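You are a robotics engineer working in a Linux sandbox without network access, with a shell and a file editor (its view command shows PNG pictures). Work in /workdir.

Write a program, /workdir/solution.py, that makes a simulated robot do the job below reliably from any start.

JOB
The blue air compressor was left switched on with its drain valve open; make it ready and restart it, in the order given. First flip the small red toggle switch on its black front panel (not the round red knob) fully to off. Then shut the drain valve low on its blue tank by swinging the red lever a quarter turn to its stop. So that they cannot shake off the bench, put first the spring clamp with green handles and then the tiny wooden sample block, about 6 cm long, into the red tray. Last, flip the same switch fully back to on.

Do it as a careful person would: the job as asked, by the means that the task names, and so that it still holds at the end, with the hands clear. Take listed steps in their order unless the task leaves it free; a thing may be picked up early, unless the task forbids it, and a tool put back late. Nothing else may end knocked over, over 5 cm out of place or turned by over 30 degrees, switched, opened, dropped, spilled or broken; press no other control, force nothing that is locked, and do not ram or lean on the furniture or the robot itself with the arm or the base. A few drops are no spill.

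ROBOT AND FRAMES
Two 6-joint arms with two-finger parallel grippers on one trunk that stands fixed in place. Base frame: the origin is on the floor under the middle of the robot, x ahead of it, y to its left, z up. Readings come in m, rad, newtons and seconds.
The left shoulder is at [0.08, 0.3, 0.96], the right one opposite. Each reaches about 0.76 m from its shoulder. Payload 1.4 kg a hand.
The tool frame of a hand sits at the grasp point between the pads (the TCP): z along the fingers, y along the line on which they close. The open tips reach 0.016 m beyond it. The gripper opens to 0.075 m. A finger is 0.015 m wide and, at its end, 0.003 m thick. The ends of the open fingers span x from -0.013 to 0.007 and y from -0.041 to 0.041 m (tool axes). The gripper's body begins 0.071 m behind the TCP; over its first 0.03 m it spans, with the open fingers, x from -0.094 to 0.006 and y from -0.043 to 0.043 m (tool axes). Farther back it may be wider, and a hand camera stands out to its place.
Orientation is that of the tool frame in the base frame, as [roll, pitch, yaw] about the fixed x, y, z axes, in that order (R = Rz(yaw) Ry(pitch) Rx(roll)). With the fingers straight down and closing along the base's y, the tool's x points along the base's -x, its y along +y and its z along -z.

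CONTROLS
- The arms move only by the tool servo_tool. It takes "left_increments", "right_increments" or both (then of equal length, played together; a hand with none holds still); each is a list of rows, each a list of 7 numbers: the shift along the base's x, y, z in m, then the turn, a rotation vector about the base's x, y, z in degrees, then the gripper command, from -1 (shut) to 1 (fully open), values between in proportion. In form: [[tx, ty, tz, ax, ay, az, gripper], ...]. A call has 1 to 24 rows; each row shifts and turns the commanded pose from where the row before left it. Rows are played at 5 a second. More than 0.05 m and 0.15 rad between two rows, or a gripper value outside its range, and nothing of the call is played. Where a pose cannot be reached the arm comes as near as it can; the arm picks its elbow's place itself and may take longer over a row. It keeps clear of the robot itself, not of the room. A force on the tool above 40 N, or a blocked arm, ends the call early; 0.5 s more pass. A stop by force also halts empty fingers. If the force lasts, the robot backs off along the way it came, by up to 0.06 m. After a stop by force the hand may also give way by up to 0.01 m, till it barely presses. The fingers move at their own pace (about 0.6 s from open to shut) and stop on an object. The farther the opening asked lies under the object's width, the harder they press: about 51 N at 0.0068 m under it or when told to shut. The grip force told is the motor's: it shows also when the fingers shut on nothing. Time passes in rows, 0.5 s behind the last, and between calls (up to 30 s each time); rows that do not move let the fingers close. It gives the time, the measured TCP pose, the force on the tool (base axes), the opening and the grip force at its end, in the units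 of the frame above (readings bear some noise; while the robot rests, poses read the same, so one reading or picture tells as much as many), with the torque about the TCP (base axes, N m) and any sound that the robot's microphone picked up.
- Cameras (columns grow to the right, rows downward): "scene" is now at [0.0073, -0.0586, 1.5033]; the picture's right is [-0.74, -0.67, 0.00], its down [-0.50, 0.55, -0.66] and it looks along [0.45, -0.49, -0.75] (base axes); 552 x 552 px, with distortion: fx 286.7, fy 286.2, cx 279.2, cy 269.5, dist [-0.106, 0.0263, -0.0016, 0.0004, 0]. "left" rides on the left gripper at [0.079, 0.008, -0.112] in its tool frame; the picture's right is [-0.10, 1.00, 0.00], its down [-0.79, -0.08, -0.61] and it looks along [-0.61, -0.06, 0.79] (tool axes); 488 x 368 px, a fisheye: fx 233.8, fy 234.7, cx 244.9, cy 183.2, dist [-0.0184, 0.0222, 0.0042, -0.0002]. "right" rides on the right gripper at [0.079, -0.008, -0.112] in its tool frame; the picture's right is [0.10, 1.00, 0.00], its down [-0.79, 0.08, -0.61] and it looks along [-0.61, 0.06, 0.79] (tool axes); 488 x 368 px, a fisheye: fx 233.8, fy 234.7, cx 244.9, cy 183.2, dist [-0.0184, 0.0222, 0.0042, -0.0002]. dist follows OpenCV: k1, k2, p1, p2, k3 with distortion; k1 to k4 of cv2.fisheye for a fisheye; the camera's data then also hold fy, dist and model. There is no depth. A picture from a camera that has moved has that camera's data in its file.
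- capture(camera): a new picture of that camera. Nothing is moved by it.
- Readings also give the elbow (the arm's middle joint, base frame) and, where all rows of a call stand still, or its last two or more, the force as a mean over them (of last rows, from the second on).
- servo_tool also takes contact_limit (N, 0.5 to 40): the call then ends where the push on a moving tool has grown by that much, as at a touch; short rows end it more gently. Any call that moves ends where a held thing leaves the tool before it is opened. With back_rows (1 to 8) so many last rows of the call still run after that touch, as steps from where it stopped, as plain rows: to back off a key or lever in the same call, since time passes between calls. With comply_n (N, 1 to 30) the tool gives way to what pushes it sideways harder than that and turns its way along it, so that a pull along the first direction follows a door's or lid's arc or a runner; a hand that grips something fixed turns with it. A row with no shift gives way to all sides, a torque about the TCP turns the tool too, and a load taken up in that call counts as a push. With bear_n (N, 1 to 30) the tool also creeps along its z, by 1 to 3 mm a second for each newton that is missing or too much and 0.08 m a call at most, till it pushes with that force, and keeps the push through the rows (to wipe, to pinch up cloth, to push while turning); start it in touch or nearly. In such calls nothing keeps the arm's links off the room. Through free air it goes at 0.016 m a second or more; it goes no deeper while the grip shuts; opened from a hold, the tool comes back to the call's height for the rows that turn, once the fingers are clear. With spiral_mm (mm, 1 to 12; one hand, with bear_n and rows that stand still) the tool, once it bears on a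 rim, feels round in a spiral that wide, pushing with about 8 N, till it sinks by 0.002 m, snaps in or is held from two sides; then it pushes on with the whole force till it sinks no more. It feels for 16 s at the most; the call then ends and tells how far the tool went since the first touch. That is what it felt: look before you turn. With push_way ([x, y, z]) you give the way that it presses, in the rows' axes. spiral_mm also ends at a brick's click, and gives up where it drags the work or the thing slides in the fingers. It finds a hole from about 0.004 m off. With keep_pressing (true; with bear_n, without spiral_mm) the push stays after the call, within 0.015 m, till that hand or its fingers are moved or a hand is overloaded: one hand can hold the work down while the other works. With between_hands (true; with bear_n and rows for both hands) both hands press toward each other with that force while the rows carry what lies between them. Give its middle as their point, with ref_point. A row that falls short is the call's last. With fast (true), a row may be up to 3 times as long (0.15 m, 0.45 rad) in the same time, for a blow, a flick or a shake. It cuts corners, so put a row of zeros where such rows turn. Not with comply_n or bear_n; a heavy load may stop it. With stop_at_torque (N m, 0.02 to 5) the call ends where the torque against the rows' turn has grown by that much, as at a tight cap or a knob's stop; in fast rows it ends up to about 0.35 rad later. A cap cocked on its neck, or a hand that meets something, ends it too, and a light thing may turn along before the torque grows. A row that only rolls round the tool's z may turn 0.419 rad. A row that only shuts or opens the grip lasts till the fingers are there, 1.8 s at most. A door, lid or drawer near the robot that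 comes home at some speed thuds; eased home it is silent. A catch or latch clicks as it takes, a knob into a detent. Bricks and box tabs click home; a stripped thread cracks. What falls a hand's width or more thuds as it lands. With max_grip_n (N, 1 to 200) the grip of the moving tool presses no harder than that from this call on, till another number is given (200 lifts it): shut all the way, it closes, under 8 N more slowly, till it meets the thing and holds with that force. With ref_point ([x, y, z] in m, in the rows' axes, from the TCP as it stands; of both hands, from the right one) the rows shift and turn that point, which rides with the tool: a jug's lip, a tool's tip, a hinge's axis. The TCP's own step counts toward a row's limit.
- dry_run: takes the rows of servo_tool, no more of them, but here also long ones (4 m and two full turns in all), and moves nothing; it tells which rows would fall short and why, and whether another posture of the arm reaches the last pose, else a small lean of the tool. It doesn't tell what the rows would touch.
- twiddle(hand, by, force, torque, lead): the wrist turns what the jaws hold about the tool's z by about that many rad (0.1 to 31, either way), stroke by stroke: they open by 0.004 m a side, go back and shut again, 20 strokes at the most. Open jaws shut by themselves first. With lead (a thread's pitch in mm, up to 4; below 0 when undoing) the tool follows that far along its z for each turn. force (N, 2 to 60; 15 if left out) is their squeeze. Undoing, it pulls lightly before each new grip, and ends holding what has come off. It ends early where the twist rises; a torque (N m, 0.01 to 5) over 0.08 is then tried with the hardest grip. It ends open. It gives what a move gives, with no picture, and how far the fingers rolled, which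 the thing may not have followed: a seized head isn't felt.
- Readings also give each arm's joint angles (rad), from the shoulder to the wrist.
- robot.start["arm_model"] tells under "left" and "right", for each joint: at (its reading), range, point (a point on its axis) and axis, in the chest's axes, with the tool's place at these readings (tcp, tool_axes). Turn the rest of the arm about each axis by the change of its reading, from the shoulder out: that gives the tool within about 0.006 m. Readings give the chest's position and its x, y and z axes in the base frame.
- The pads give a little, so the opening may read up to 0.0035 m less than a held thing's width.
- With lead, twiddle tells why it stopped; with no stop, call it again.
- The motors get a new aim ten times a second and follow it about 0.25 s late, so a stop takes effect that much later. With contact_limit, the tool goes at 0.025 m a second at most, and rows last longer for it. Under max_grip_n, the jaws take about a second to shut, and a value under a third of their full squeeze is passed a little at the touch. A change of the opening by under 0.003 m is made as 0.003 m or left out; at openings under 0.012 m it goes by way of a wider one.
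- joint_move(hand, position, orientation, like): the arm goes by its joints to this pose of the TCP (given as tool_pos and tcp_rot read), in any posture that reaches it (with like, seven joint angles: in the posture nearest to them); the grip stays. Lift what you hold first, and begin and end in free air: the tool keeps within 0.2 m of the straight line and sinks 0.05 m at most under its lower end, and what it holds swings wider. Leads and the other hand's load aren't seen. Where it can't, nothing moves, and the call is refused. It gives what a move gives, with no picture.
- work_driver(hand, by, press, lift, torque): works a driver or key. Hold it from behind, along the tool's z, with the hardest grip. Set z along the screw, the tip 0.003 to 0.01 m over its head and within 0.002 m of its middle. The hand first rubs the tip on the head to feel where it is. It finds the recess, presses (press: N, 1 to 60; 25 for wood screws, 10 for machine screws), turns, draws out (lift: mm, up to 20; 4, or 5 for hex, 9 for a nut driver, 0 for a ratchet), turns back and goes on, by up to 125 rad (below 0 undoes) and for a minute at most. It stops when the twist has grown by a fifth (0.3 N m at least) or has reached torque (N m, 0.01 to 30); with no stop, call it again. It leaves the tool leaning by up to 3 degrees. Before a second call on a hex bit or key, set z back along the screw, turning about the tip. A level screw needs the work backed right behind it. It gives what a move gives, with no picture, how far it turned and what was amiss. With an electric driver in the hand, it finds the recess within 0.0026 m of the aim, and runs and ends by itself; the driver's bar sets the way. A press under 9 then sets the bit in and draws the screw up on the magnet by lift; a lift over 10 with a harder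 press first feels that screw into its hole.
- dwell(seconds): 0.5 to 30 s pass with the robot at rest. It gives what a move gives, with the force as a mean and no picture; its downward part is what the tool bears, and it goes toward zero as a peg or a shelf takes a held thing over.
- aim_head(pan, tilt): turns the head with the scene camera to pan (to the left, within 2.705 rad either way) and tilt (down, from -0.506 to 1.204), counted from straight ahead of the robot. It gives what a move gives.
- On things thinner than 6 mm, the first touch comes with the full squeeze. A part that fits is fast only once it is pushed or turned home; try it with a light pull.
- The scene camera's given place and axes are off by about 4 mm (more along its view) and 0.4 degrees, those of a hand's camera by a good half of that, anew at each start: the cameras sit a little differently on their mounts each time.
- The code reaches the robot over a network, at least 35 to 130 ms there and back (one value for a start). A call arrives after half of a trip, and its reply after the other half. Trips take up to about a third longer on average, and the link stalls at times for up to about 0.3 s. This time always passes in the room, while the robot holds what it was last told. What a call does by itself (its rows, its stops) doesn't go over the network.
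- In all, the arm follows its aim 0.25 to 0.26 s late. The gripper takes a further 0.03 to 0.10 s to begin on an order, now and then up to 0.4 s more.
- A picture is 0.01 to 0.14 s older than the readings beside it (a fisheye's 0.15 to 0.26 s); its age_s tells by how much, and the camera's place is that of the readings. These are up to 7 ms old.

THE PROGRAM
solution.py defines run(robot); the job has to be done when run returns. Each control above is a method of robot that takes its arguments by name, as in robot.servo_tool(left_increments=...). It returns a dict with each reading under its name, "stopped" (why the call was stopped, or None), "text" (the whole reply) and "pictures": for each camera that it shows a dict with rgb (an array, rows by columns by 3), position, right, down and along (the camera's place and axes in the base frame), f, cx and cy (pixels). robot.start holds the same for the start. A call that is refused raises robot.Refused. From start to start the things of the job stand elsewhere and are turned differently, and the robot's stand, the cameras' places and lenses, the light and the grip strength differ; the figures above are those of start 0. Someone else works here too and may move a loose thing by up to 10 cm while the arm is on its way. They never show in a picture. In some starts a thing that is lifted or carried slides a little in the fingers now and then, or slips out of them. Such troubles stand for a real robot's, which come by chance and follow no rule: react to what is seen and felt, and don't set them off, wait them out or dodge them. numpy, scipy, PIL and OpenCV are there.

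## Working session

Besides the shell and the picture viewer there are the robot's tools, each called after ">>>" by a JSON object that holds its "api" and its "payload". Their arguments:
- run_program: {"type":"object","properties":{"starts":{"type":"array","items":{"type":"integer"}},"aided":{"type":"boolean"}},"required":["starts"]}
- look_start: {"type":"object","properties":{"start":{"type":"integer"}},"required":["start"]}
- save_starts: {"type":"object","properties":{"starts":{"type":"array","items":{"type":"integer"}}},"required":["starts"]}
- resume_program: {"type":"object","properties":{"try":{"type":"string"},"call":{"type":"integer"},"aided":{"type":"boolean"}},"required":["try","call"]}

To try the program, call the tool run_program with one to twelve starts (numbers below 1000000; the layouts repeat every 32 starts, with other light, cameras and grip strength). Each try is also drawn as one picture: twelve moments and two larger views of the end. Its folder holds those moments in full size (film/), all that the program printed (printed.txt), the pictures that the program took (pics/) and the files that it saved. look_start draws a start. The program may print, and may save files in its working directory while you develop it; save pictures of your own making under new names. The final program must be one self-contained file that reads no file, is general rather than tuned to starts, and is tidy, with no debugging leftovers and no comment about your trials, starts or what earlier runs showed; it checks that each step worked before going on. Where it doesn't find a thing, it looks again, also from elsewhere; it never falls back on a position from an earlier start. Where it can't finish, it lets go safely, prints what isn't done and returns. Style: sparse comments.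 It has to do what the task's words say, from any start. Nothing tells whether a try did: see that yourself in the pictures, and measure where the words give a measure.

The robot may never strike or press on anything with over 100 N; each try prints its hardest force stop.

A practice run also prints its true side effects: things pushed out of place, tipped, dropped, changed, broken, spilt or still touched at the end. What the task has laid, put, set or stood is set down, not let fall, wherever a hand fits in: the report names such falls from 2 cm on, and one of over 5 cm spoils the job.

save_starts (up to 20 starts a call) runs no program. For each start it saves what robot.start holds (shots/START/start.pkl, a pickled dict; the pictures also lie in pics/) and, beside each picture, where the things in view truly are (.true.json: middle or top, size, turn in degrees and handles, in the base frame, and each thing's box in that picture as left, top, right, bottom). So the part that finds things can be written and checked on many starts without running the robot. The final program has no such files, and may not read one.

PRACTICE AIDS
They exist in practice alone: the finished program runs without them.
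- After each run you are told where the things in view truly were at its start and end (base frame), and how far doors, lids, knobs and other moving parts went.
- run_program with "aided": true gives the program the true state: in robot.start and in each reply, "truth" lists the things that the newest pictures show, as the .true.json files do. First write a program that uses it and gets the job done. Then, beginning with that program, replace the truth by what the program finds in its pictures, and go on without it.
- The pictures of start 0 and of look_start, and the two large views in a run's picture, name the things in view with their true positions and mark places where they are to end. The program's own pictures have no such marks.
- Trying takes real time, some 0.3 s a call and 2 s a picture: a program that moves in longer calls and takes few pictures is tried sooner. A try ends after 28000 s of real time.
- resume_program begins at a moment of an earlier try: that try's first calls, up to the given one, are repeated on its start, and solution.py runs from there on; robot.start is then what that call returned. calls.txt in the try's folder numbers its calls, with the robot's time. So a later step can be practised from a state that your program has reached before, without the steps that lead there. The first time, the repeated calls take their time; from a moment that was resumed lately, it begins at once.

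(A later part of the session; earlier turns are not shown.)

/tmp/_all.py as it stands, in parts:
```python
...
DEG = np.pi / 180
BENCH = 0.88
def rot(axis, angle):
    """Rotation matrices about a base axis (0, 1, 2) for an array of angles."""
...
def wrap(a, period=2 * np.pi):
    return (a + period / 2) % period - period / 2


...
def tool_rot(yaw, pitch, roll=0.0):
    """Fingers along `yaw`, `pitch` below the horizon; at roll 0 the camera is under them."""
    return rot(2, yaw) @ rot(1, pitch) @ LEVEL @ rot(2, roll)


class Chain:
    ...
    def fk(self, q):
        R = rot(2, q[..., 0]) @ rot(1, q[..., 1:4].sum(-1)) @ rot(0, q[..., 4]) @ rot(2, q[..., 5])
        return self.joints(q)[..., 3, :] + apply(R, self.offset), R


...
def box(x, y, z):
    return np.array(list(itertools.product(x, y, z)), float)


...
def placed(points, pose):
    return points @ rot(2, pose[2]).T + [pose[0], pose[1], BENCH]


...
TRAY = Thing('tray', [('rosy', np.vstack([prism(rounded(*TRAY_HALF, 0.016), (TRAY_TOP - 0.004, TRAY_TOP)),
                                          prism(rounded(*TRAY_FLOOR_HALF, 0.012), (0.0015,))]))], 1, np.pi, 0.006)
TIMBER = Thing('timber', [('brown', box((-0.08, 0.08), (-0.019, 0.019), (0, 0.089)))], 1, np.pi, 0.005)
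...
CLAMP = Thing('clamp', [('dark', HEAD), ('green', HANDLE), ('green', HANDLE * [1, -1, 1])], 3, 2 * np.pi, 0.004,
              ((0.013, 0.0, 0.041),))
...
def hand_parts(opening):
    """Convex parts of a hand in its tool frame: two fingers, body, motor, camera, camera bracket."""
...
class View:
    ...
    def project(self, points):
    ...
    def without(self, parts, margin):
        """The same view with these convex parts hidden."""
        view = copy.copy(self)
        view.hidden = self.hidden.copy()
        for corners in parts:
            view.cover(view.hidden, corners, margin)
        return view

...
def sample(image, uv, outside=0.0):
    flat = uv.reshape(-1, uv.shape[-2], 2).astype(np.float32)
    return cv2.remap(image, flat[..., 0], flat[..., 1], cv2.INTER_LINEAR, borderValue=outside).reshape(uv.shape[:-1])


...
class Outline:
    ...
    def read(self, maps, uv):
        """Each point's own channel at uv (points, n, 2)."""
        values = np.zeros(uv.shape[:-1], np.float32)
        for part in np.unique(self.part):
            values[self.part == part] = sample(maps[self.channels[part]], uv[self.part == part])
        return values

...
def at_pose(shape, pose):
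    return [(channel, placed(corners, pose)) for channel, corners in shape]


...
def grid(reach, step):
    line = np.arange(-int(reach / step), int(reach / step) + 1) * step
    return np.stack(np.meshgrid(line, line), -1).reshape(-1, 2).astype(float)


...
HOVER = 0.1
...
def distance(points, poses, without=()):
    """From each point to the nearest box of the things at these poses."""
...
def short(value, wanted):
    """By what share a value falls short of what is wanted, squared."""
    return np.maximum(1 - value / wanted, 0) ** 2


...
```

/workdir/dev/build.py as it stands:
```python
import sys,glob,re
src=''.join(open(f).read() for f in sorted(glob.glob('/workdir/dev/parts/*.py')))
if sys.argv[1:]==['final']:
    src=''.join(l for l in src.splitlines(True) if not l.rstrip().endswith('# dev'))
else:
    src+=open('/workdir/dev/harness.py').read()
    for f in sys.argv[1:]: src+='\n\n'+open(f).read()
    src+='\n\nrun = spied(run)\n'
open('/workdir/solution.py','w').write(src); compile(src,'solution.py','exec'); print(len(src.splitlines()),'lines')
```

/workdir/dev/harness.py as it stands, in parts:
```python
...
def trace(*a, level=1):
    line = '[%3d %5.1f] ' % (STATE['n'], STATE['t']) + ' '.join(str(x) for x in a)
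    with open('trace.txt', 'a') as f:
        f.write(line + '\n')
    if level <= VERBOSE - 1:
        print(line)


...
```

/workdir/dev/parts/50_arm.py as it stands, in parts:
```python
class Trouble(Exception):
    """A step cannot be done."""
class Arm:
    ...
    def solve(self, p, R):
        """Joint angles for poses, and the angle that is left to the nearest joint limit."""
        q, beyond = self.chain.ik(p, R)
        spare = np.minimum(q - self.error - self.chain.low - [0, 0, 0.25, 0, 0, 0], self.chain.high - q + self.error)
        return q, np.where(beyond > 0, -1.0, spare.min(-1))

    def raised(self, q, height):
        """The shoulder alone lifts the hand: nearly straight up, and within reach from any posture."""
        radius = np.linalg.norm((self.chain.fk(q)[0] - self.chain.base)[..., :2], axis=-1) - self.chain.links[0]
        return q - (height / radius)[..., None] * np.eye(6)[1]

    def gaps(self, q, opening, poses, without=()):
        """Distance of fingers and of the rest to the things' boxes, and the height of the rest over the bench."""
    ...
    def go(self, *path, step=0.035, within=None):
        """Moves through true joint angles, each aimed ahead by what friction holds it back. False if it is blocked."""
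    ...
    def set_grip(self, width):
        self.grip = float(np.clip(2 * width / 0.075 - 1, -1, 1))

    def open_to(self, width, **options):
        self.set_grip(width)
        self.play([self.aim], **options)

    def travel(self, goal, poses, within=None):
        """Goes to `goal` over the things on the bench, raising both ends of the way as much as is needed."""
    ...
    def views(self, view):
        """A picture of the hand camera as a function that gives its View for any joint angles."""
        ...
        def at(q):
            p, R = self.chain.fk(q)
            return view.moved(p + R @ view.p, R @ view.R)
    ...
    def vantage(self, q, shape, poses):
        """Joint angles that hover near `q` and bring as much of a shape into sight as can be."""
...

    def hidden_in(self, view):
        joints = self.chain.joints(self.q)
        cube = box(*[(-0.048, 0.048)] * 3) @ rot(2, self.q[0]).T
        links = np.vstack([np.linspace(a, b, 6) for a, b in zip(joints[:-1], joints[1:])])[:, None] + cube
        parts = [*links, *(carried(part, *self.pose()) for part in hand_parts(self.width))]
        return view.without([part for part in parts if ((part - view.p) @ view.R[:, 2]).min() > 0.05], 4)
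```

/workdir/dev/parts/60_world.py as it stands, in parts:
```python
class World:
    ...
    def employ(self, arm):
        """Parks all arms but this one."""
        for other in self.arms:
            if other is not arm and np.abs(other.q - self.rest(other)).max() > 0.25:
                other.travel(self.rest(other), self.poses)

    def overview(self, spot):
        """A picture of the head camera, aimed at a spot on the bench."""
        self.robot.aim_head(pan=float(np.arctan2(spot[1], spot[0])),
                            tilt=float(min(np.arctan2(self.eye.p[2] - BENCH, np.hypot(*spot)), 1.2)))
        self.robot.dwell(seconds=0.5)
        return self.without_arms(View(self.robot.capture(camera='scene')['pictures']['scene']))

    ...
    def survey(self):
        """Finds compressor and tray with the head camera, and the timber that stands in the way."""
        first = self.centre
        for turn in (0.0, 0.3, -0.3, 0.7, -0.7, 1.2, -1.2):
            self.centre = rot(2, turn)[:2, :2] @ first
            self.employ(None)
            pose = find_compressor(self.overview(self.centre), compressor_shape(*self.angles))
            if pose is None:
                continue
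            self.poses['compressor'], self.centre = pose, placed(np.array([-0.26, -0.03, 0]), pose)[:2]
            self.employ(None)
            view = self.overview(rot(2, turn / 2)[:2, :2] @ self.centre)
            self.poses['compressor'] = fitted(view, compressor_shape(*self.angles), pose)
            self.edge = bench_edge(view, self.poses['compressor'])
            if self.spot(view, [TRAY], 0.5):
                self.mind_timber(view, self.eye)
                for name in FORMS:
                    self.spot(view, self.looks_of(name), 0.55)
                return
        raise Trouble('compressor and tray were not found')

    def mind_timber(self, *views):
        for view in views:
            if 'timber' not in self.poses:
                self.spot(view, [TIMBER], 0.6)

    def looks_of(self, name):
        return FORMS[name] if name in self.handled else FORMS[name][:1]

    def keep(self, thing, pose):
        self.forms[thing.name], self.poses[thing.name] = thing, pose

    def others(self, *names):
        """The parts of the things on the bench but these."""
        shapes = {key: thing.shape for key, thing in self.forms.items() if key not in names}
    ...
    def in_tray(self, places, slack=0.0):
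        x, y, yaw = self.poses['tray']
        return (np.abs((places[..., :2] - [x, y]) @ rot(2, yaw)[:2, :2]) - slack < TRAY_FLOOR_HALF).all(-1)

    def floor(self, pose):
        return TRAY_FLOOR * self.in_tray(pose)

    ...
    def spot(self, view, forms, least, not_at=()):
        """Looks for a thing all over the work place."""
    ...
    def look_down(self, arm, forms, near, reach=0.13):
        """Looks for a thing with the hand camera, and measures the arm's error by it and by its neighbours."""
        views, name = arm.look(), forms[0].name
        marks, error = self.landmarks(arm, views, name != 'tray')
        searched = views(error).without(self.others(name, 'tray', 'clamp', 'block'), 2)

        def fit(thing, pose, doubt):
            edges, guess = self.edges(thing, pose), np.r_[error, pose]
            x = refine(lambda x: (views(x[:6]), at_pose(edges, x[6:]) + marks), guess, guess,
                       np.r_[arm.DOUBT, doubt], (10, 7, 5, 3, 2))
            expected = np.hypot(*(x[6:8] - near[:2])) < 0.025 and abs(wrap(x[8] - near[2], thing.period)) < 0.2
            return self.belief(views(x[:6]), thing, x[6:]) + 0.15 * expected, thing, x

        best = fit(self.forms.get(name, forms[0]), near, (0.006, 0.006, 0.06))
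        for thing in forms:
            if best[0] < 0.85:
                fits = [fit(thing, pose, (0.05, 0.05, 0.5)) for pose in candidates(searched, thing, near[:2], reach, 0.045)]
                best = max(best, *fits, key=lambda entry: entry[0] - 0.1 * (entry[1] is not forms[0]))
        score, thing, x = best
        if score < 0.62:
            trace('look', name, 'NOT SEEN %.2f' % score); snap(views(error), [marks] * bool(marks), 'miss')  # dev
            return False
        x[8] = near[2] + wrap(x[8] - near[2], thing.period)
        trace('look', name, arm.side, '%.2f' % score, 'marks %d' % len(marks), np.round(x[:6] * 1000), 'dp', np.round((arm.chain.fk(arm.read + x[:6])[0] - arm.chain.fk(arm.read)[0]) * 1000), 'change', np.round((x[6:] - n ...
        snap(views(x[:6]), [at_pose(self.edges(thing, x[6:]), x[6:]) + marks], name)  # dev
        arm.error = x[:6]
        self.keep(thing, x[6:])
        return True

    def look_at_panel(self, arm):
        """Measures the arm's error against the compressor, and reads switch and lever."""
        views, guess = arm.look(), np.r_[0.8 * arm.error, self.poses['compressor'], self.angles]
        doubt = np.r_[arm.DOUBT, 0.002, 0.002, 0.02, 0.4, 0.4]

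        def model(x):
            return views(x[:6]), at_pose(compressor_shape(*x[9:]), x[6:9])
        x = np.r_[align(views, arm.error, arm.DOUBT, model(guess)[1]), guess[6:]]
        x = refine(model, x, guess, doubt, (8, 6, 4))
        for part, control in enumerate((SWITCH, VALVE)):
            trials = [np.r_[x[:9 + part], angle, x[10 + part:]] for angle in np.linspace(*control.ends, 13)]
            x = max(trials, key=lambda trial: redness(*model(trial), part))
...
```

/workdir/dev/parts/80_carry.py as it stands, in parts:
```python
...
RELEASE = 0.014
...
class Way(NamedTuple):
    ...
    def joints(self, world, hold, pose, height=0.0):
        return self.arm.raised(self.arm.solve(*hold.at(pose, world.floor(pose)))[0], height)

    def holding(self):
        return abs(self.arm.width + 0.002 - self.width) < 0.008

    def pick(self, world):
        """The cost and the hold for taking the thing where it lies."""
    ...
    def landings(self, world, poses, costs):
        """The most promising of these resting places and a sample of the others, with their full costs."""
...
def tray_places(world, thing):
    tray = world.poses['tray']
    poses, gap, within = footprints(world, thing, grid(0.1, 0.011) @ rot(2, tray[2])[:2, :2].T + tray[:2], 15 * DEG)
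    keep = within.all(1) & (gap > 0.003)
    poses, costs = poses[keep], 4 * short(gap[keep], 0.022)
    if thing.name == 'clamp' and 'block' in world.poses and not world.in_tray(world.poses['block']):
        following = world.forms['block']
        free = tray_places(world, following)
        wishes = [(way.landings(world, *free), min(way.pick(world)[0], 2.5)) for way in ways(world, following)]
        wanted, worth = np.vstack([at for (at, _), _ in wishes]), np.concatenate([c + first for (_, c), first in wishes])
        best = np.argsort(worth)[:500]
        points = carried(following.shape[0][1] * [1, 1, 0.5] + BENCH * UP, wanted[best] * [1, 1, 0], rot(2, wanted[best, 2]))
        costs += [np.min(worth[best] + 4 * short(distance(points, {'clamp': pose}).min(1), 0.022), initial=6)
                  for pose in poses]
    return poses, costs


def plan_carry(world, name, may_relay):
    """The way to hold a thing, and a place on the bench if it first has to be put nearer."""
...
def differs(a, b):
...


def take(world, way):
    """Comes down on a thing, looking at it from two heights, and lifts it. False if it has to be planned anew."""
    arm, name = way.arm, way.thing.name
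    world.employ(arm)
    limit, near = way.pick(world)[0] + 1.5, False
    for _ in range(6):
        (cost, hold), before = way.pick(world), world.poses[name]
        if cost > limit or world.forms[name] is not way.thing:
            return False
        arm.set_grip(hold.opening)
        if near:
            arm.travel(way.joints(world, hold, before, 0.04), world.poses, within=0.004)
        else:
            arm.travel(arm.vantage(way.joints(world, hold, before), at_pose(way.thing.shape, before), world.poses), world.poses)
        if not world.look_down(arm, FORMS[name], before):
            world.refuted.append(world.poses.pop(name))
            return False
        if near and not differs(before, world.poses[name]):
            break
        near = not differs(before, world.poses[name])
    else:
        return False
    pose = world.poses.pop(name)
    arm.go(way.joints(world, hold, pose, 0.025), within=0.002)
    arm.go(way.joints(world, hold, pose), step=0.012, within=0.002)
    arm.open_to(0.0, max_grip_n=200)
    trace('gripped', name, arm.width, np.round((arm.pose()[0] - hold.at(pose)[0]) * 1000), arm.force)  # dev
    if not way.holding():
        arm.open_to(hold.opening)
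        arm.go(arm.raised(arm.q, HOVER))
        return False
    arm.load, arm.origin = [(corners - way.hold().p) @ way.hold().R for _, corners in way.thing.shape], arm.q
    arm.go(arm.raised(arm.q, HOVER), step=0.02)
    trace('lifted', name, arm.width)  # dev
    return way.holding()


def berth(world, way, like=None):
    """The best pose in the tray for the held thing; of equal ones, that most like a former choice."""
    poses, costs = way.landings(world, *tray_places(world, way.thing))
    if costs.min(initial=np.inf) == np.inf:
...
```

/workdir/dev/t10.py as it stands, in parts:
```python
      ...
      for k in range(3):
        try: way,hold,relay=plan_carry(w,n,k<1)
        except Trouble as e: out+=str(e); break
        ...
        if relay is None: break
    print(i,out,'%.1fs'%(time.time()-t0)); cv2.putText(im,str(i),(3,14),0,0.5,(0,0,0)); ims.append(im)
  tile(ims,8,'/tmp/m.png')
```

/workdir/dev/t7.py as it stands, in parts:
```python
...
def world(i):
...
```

View /tmp/a.png

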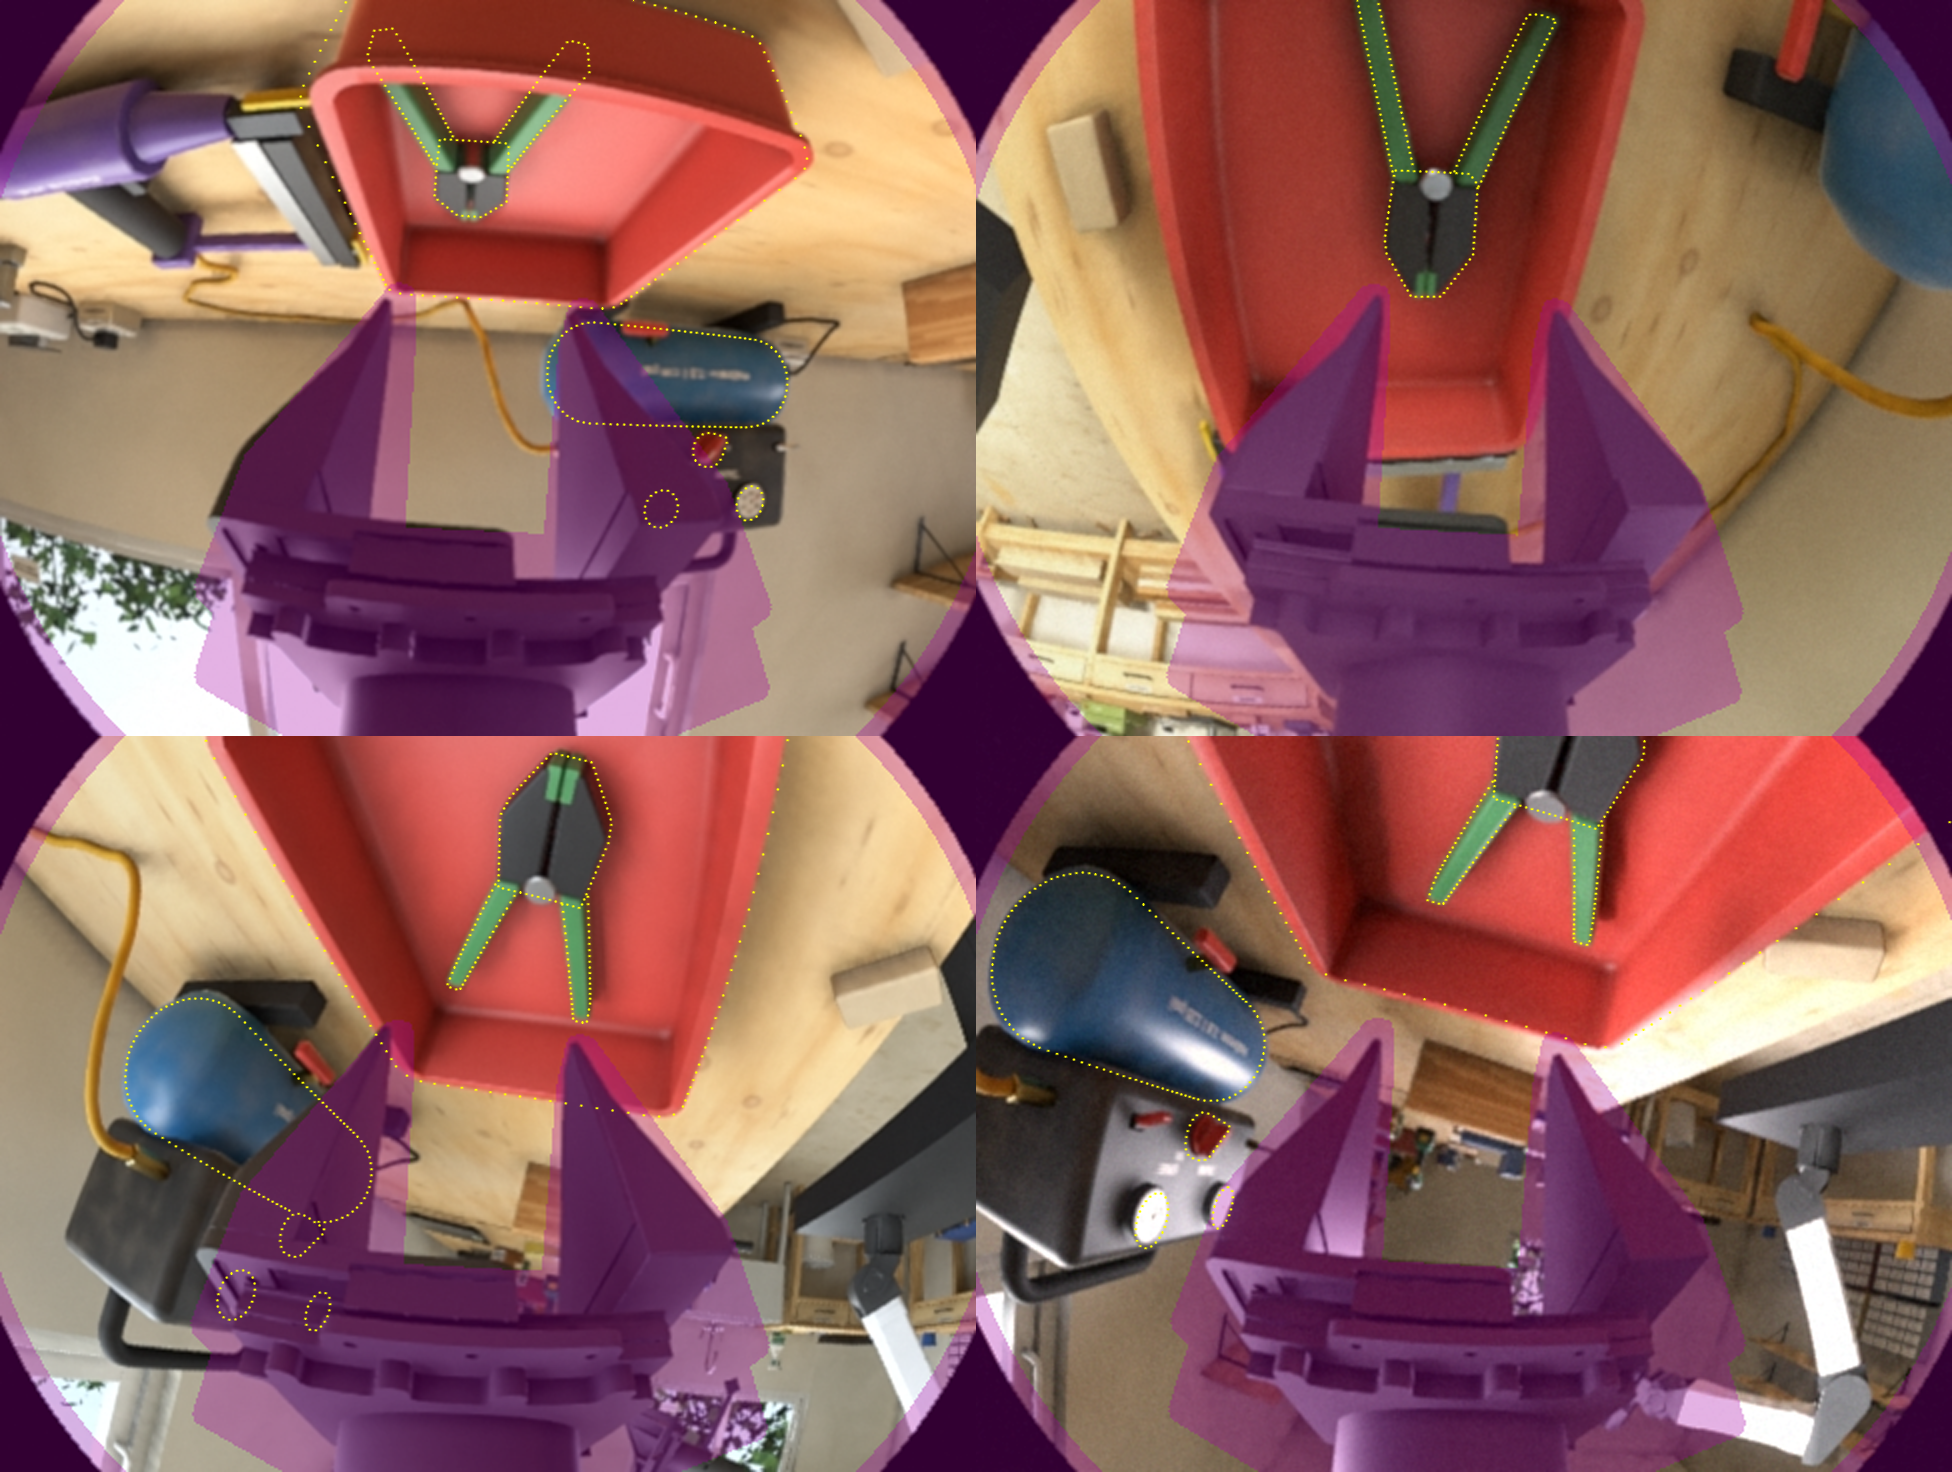

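```bash
cd /workdir/dev && python - <<'E'
p='parts/50_arm.py'; s=open(p).read()
s=s.replace('''    def hidden_in(self, view):
''','''    def lookout(self, place, poses):
        """The cost and the joint angles for seeing all round a place from as steeply above as can be."""
        heading = np.arctan2(*(place - self.chain.base[:2])[::-1])
        slant, yaw, pitch, roll = DEG * np.array(list(itertools.product(
            range(0, 41, 10), range(-40, 41, 20), range(30, 91, 10), range(-110, 111, 55)))).T
        R = tool_rot(heading + yaw, pitch, roll)
        p = np.r_[place, BENCH] + 0.27 * (rot(2, heading) @ rot(1, -slant))[..., 2] - R @ self.camera.p
        q, spare = self.solve(p, R)
        view, around = self.camera.without(hand_parts(self.width)[:3], 4), grid(0.09, 0.045) + place
        hidden = sample(view.hidden.astype(np.float32), view.project((np.c_[around, np.full(25, BENCH)] - p[:, None]) @ R), 1.0)
        cost = 3 * hidden.mean(1) + slant + 0.1 * np.abs(q - self.q).max(1) + 10 * (spare < 0.05)
        best = np.argsort(cost)[:80]
        cost = cost[best] + 10 * short(np.min(self.gaps(q[best], self.width, poses), 0), 0.04)
        return cost.min(), q[best[cost.argmin()]]

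    def hidden_in(self, view):
''')
open(p,'w').write(s)

p='parts/60_world.py'; s=open(p).read()
s=s.replace("self.spot(view, [TIMBER], 0.6)","self.spot(view, [TIMBER], 0.7)")
s=s.replace('''        self.forms[thing.name], self.poses[thing.name] = thing, pose
''','''        self.forms[thing.name], self.poses[thing.name] = thing, pose
        if thing is CLAMP and 'block' in self.poses and distance(np.r_[self.poses['block'][:2], BENCH], {'clamp': pose}) <= 0:
            del self.poses['block']
''')
s=s.replace('''        self.keep(thing, x[6:])
        return True
''','''        self.keep(thing, x[6:])
        self.mind_timber(views(arm.error))
        return True

    def look_over(self, name, near):
        """Looks for a thing from above a place, with the hand that gets there best."""
        (cost, q), arm = min(((arm.lookout(near[:2], self.poses), arm) for arm in self.arms), key=lambda o: o[0][0])
        trace('lookout', arm.side, '%.2f' % cost, np.round(q, 2))  # dev
        if cost > 4:
            return False
        self.employ(arm)
        arm.travel(q, self.poses)
        return self.look_down(arm, self.looks_of(name), near, 0.17)
''')
open(p,'w').write(s)

p='parts/80_carry.py'; s=open(p).read()
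a=s.index('def take(world, way):'); s=s[:a]+'''def take(world, way):
    """Comes down on a thing, looking at it from two heights, and lifts it. False if it has to be planned anew."""
    arm, name = way.arm, way.thing.name
    world.employ(arm)
    limit, near, misses = way.pick(world)[0] + 1.5, False, 0
    for _ in range(7):
        (cost, hold), before = way.pick(world), world.poses[name]
        if cost > limit or world.forms[name] is not way.thing:
            return False
        arm.set_grip(hold.opening)
        if near:
            arm.travel(way.joints(world, hold, before, 0.04), world.poses, within=0.004)
        else:
            arm.travel(arm.vantage(way.joints(world, hold, before), at_pose(way.thing.shape, before), world.poses), world.poses)
        seen = world.look_down(arm, world.looks_of(name), before)
        if not seen and not near:
            if not world.look_over(name, before):
                world.refuted.append(world.poses.pop(name))
            return False
        misses, same = misses + (not seen), not differs(before, world.poses[name])
        if near and same and (seen or misses > 1):
            break
        near = seen and same
    else:
        return False
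    pose = world.poses.pop(name)
    world.handled.add(name)
    arm.go(way.joints(world, hold, pose, 0.025), within=0.002)
    if descend(arm, way.joints(world, hold, pose), 0.012):
        arm.go(way.joints(world, hold, pose), step=0.012, within=0.002)
        arm.open_to(0.0, max_grip_n=200)
    trace('gripped', name, arm.width, np.round((arm.pose()[0] - hold.at(pose)[0]) * 1000), arm.force)  # dev
    if not way.holding():
        arm.open_to(hold.opening)
        arm.go(arm.raised(arm.q, HOVER))
        return False
    arm.load, arm.origin = [(corners - way.hold().p) @ way.hold().R for _, corners in way.thing.shape], arm.q
    arm.go(arm.raised(arm.q, HOVER), step=0.02)
    trace('lifted', name, arm.width)  # dev
    return way.holding()


def descend(arm, q, slack):
    """Lowers a hand gently. False if it comes to rest on something on the way."""
    return arm.go(q, step=0.015) and arm.pose()[0][2] < arm.chain.fk(q)[0][2] + slack


def berth(world, way, like=None, failed=()):
    """The best pose in the tray for the held thing: of equal ones that most like a former choice, and none that failed."""
    poses, costs = way.landings(world, *tray_places(world, way.thing))
    if costs.min(initial=np.inf) == np.inf:
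        raise Trouble('no room for the %s in the tray' % way.thing.name)

    def apart(pose):
        return np.linalg.norm((poses - pose)[:, :2], axis=1) + 0.1 * np.abs(wrap(poses[:, 2] - pose[2]))
    if like is not None:
        costs += 3 * apart(like) + sum(5 * short(apart(pose), 0.04) for pose in failed)
    trace('berth', np.round(poses[costs.argmin()] - world.poses['tray'], 3), '%.2f' % costs.min())  # dev
    return poses[costs.argmin()]


def approach(world, way, failed):
    """Brings the held thing over the tray, and settles on a pose there by a look from the hand."""
    arm, pose = way.arm, berth(world, way)
    for _ in range(3):
        tray, before = world.poses['tray'], pose
        arm.travel(arm.vantage(way.joints(world, way.hold(), pose), at_pose(TRAY.shape, tray), world.poses), world.poses)
        seen = world.look_down(arm, [TRAY], tray)
        if not seen and not world.spot(world.overview(tray[:2]), [TRAY], 0.6):
            raise Trouble('the tray is not where it was')
        pose = berth(world, way, pose, failed)
        if seen and not differs(tray, world.poses['tray']) and abs(wrap(pose[2] - before[2])) < 0.6:
            break
    return pose


def lay(world, way, relay):
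    """Sets the held thing down in the tray or at the relay place, and looks where it has come to lie."""
    arm, hold, name, failed = way.arm, way.hold(), way.thing.name, []
    for slack in (0.016, 0.02, 0.025):
        pose = approach(world, way, failed) if relay is None else relay
        arm.travel(way.joints(world, hold, pose, 0.08), world.poses, within=0.003)
        if not way.holding():
            raise Trouble('the %s slipped' % name)
        above, down = (way.joints(world, hold, pose, height) for height in (0.025, -0.005))
        if descend(arm, above, slack) and arm.go(above, within=0.003) and descend(arm, down, slack + 0.005):
            break
        trace('NOT DOWN', np.round((arm.pose()[0] - hold.at(pose, world.floor(pose))[0]) * 1000), arm.force)  # dev
        arm.go(arm.raised(arm.q, 0.06), step=0.02)
        failed.append(pose)
    else:
        raise Trouble('the %s did not get down' % name)
    trace('down', arm.width, np.round((arm.pose()[0] - hold.at(pose, world.floor(pose))[0]) * 1000), arm.force)  # dev
    arm.open_to(hold.opening)
    arm.load, down = [], arm.q
    arm.go(arm.raised(down, 0.08), step=0.02)
    arm.travel(arm.vantage(down, at_pose(way.thing.shape, pose), world.poses), world.poses)
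    if not world.look_down(arm, world.looks_of(name), pose):
        world.look_over(name, pose)


def let_go(world):
    """Whatever still hangs in a hand is set down where it was taken."""
    for arm in world.arms:
        if arm.load and arm.width > 0.008:
            arm.travel(arm.raised(arm.origin, HOVER), world.poses)
            arm.go(arm.raised(arm.origin, 0.025), arm.origin, step=0.015, within=0.003)
            arm.open_to(min(arm.width + RELEASE, 0.075))
            arm.go(arm.raised(arm.q, HOVER))
        arm.load = []


def locate(world, name):
    """Finds a thing with the head camera, else with the hand cameras from all over the work place."""
    for turn in (0.0, 0.35, -0.35):
        world.employ(None)
        view = world.overview(rot(2, turn)[:2, :2] @ world.centre)
        world.spot(view, [TRAY], 0.6)
        world.mind_timber(view)
        if world.spot(view, world.looks_of(name), 0.62, world.refuted):
            if not world.in_tray(world.poses[name]):
                return
            pose = world.poses.pop(name)
            if world.look_over(name, pose):
                return
            world.refuted.append(pose)
    places = list(placed(box((-0.32, -0.16), (0.0, -0.19, 0.19), (0,)), world.poses['compressor']))
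    places.insert(0 if name in world.handled else len(places), world.poses['tray'])
    if not any(world.look_over(name, np.r_[place[:2], 0.0]) for place in places):
        world.refuted.clear()
        world.handled.add(name)
        raise Trouble('the %s was not found' % name)


def put_in_tray(world, name):
    world.poses.pop(name, None)
    relays = 0
    for _ in range(8):
        if name not in world.poses:
            locate(world, name)
        if world.in_tray(placed(np.vstack([c for _, c in world.forms[name].shape]), world.poses[name]), 0.01).all():
            return
        way, relay = plan_carry(world, name, relays < 2)
        try:
            if take(world, way):
                lay(world, way, relay)
                relays += relay is not None
        except Trouble as trouble:
            print('Trying again:', trouble)
        let_go(world)
    raise Trouble('the %s did not get into the tray' % name)
'''
s=s.replace("poses, costs = poses[keep], 4 * short(gap[keep], 0.022)","poses, costs = poses[keep], 10 * short(gap[keep], 0.022)")
open(p,'w').write(s)
E
sed -i 's/self.spot(view, self.looks_of(name), 0.55)/self.spot(view, self.looks_of(name), 0.62)/; s/if self.spot(view, \[TRAY\], 0.5):/if self.spot(view, [TRAY], 0.6):/' parts/60_world.py
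cat t7.py | head -20
python - <<'E'
p='t10.py'; s=open(p).read()
s=s.replace("way,hold,relay=plan_carry","way,relay=plan_carry")
s=s.replace("    print(i,out,","    out+=' look %.2f'%min(a.lookout(w.poses['tray'][:2],w.poses)[0] for a in w.arms)\n    print(i,out,").replace("'/tmp/m.png'","'/tmp/m%d.png'%i")
open(p,'w').write(s)
E
(python t10.py "range(16)" > /tmp/o0 2>&1 &); python t10.py "range(16,32)" > /tmp/o1 2>&1; sleep 10; cat /tmp/o0 /tmp/o1
```

```text
from lib import *
import lib
class Fake:
    def __init__(s,i): s.start=start(i)
def world(i):
    w=World(Fake(i)); w.poses=true_poses(truth(i)); return w
if __name__=='__main__':
  for i in (1,3,9,16,19,0,30):
    w=world(i); print('start',i); t0=time.time()
    for ctl,angs,goal in ((SWITCH,[24],-24),(SWITCH,[-24],24),(VALVE,[90,55,20],0)):
        for a in angs:
            w.angles[ctl.part]=a*DEG
            try: plan_stroke(w,ctl,goal*DEG,ctl.lead)
            except Trouble as e: print(e,a)
    print('%.1fs'%(time.time()-t0))
0  | clamp r pick 0.3 lean 8 gap 22 f 12 r 24 | block r pick 0.7 lean -16 gap 19 f 12 r 37 look 0.29 6.6s
1  | clamp l pick 0.5 lean -32 gap 20 f 14 r 20 | block l pick 0.7 lean -40 gap 9 f 4 r 10 look 0.59 7.3s
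2  | clamp r pick 1.0 lean -40 gap 27 f 25 r 22 | block r pick 1.3 lean -32 gap 16 f 15 r 9 look 0.41 6.6s
3  | clamp r pick 0.7 lean -40 gap 27 f 25 r 22 | block r pick 0.8 lean -24 gap 16 f 11 r 21 look 0.41 6.6s
4  | clamp r pick 0.7 lean -40 gap 27 f 25 r 21 | block r pick 1.0 lean -32 gap 16 f 15 r 9 look 0.47 7.6s
5  | clamp r pick 1.6 lean -48 gap 27 f 25 r 11 | block l pick 1.1 lean -40 RELAY | block r pick 1.1 lean -40 gap 5 f 5 r 12 look 0.59 7.6s
6  | clamp l pick 0.5 lean -32 gap 16 f 13 r 14 | block r pick 1.7 lean 8 gap 18 f 10 r 17 look 0.40 10.1s
7  | clamp l pick 0.2 lean -8 RELAY | clamp l pick 0.7 lean -40 gap 27 f 25 r 27 | block l pick 0.7 lean -16 gap 16 f 14 r 27 look 0.35 8.9s
8  | clamp l pick 0.2 lean -8 RELAY | clamp r pick 0.3 lean -16 gap 22 f 17 r 31 | block r pick 0.8 lean -24 gap 19 f 11 r 21 look 0.41 10.7s
9  | clamp r pick 0.4 lean -24 gap 16 f 13 r 26 | block r pick 0.8 lean -24 gap 22 f 11 r 21 look 0.29 7.5s
10  | clamp r pick 0.2 lean -8 gap 22 f 13 r 39 | block r pick 2.9 lean -24 gap 19 f 11 r 21 look 0.33 6.7s
11  | clamp l pick 0.4 lean 16 gap 16 f 13 r 8 | block l pick 0.9 lean -32 gap 16 f 12 r 15 look 0.59 7.1s
12  | clamp l pick 0.5 lean -32 gap 27 f 25 r 21 | block l pick 1.8 lean -32 gap 16 f 15 r 9 look 0.35 5.7s
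13  | clamp r pick 0.8 lean -24 gap 18 f 25 r 25 | block r pick 1.4 lean -32 gap 16 f 11 r 35 look 0.29 6.5s
14  | clamp l pick 0.3 lean -16 RELAY | clamp r pick 0.4 lean -24 gap 16 f 13 r 26 | block r pick 1.1 lean -24 gap 22 f 11 r 21 look 0.41 10.8s
15  | clamp r pick 0.7 lean -40 gap 27 f 25 r 22 | block r pick 0.8 lean -24 gap 16 f 11 r 21 look 0.41 7.2s
16  | clamp r pick 0.3 lean -16 gap 27 f 25 r 36 | block r pick 0.7 lean -16 gap 16 f 14 r 27 look 0.13 6.8s
17  | clamp l pick 0.4 lean -24 gap 22 f 11 r 19 | block l pick 0.5 lean -32 gap 17 f 13 r 24 look 0.29 6.3s
18  | clamp r pick 0.9 lean -32 gap 18 f 25 r 14 | block r pick 0.7 lean -8 gap 16 f 15 r 34 look 0.26 9.4s
19  | clamp r pick 1.0 lean -32 gap 18 f 25 r 14 | block r pick 0.7 lean -16 gap 16 f 14 r 27 look 0.26 8.7s
20  | clamp l pick 0.8 lean -24 gap 12 f 10 r 23 | block r pick 0.5 lean -32 gap 16 f 3 r 17 look 0.59 7.9s
21  | clamp l pick 0.2 lean -8 RELAY | clamp r pick 0.3 lean 8 gap 20 f 12 r 23 | block r pick 0.3 lean -16 gap 20 f 12 r 28 look 0.26 13.0s
22  | clamp l pick 0.2 lean 0 RELAY | clamp r pick 0.5 lean -24 gap 28 f 15 r 26 | block r pick 1.2 lean -24 gap 15 f 9 r 22 look 0.41 11.2s
23  | clamp r pick 0.8 lean -24 gap 16 f 13 r 26 | block r pick 0.8 lean -24 gap 22 f 11 r 21 look 0.26 7.7s
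24  | clamp r pick 0.4 lean -24 gap 18 f 25 r 25 | block r pick 1.8 lean -32 gap 16 f 11 r 35 look 0.28 7.2s
25  | clamp l pick 0.3 lean -16 RELAY | clamp r pick 0.5 lean -32 gap 27 f 25 r 24 | block r pick 0.9 lean -32 gap 16 f 12 r 9 look 0.41 10.9s
26  | clamp l pick 0.2 lean 0 RELAY | clamp l pick 0.7 lean -40 gap 27 f 25 r 19 | block l pick 0.7 lean -16 gap 5 f 3 r 26 look 0.59 9.6s
27  | clamp l pick 0.8 lean -24 RELAY | clamp r pick 0.3 lean 16 gap 28 f 13 r 21 | block r pick 0.4 lean -24 gap 20 f 8 r 23 look 0.29 10.0s
28  | clamp l pick 0.4 lean -24 RELAY | clamp r pick 0.3 lean -16 gap 28 f 6 r 27 | block r pick 0.8 lean -24 gap 25 f 9 r 22 look 0.41 10.8s
29  | clamp l pick 0.5 lean 0 RELAY | clamp l pick 0.5 lean -32 gap 20 f 14 r 20 | block l pick 0.7 lean -40 gap 9 f 4 r 10 look 0.59 10.2s
30  | clamp l pick 0.4 lean -24 RELAY | clamp r pick 0.3 lean 16 gap 28 f 13 r 21 | block r pick 1.1 lean -16 gap 19 f 14 r 27 look 0.41 9.8s
31  | clamp l pick 0.5 lean -32 RELAY | clamp r pick 0.4 lean -24 gap 16 f 13 r 25 | block r pick 1.2 lean -32 gap 16 f 11 r 25 look 0.32 8.6s
```

```bash
cd /workdir/dev && python - <<'E'
import cv2,numpy as np
cv2.imwrite('/tmp/m.png',np.vstack([cv2.imread('/tmp/m15.png'),cv2.imread('/tmp/m31.png')]))
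E
```

```text
(no output)
```

View /tmp/m.png

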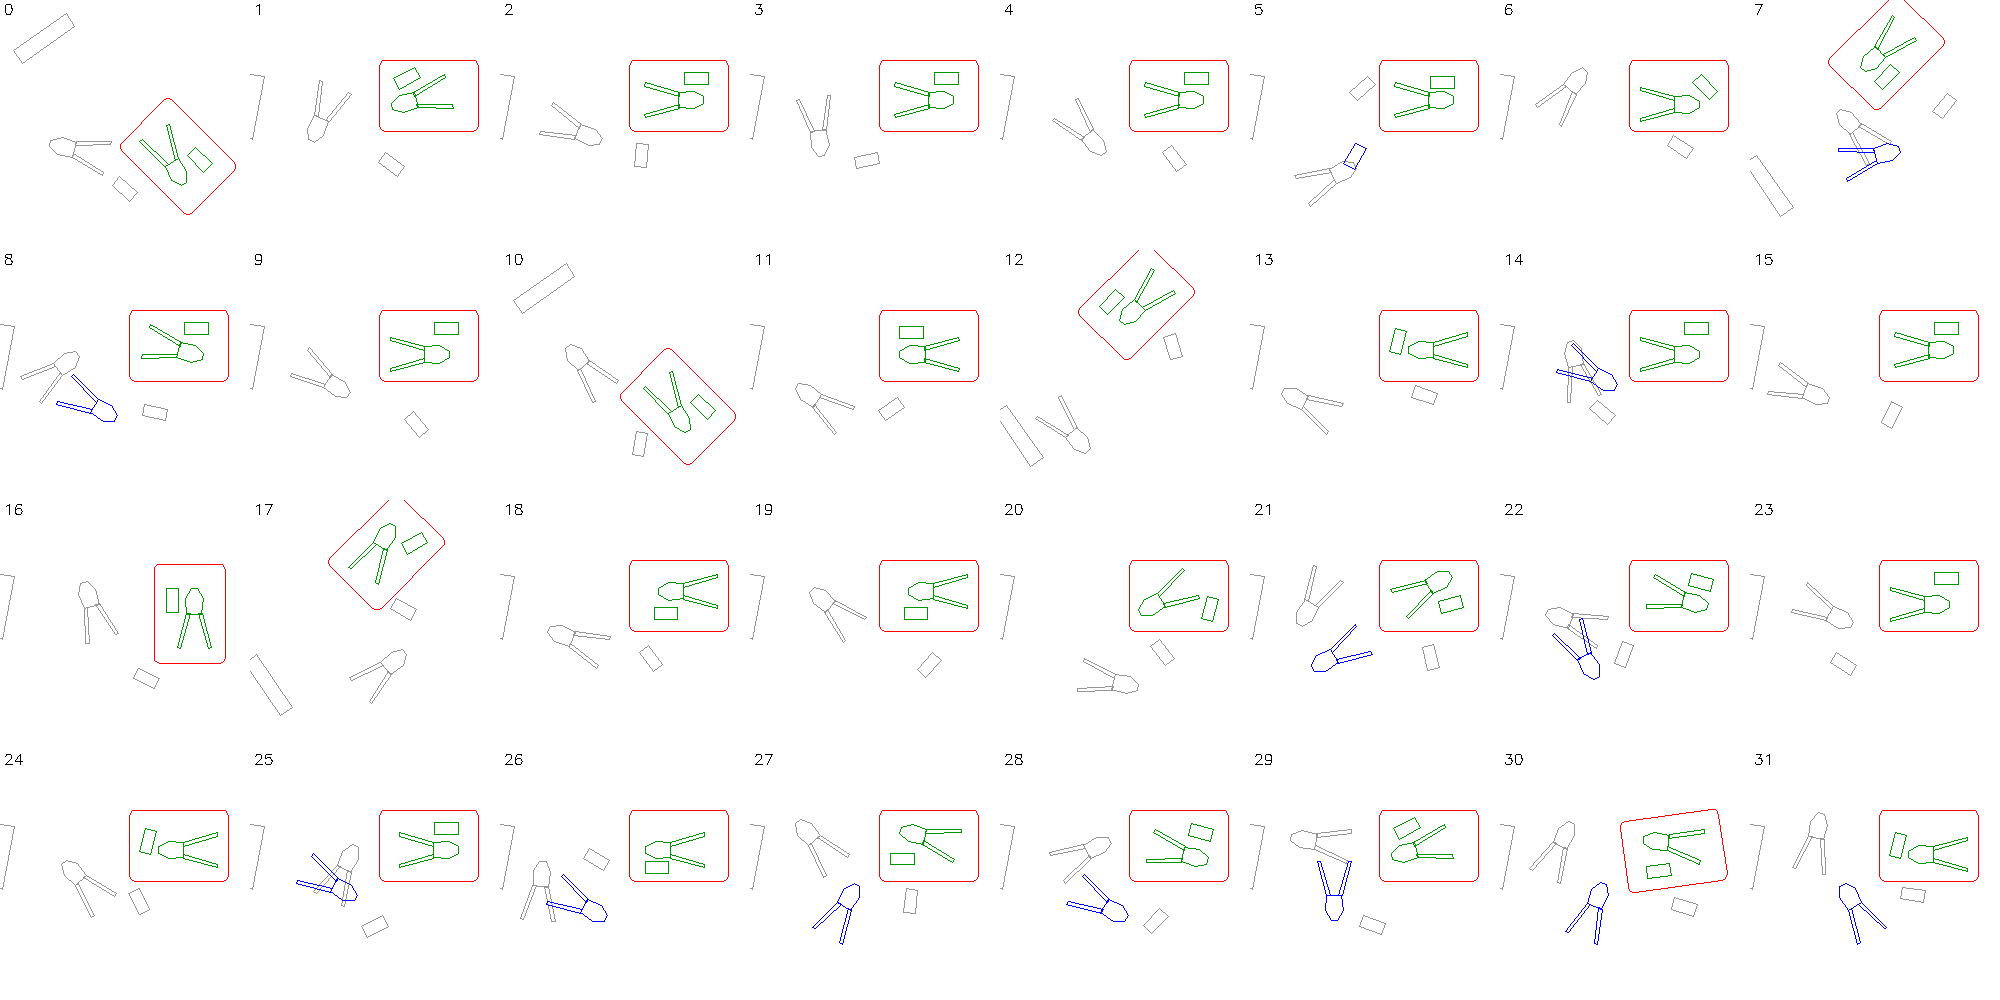

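```bash
cd /workdir
python dev/build.py
```

```text
1525 lines
```

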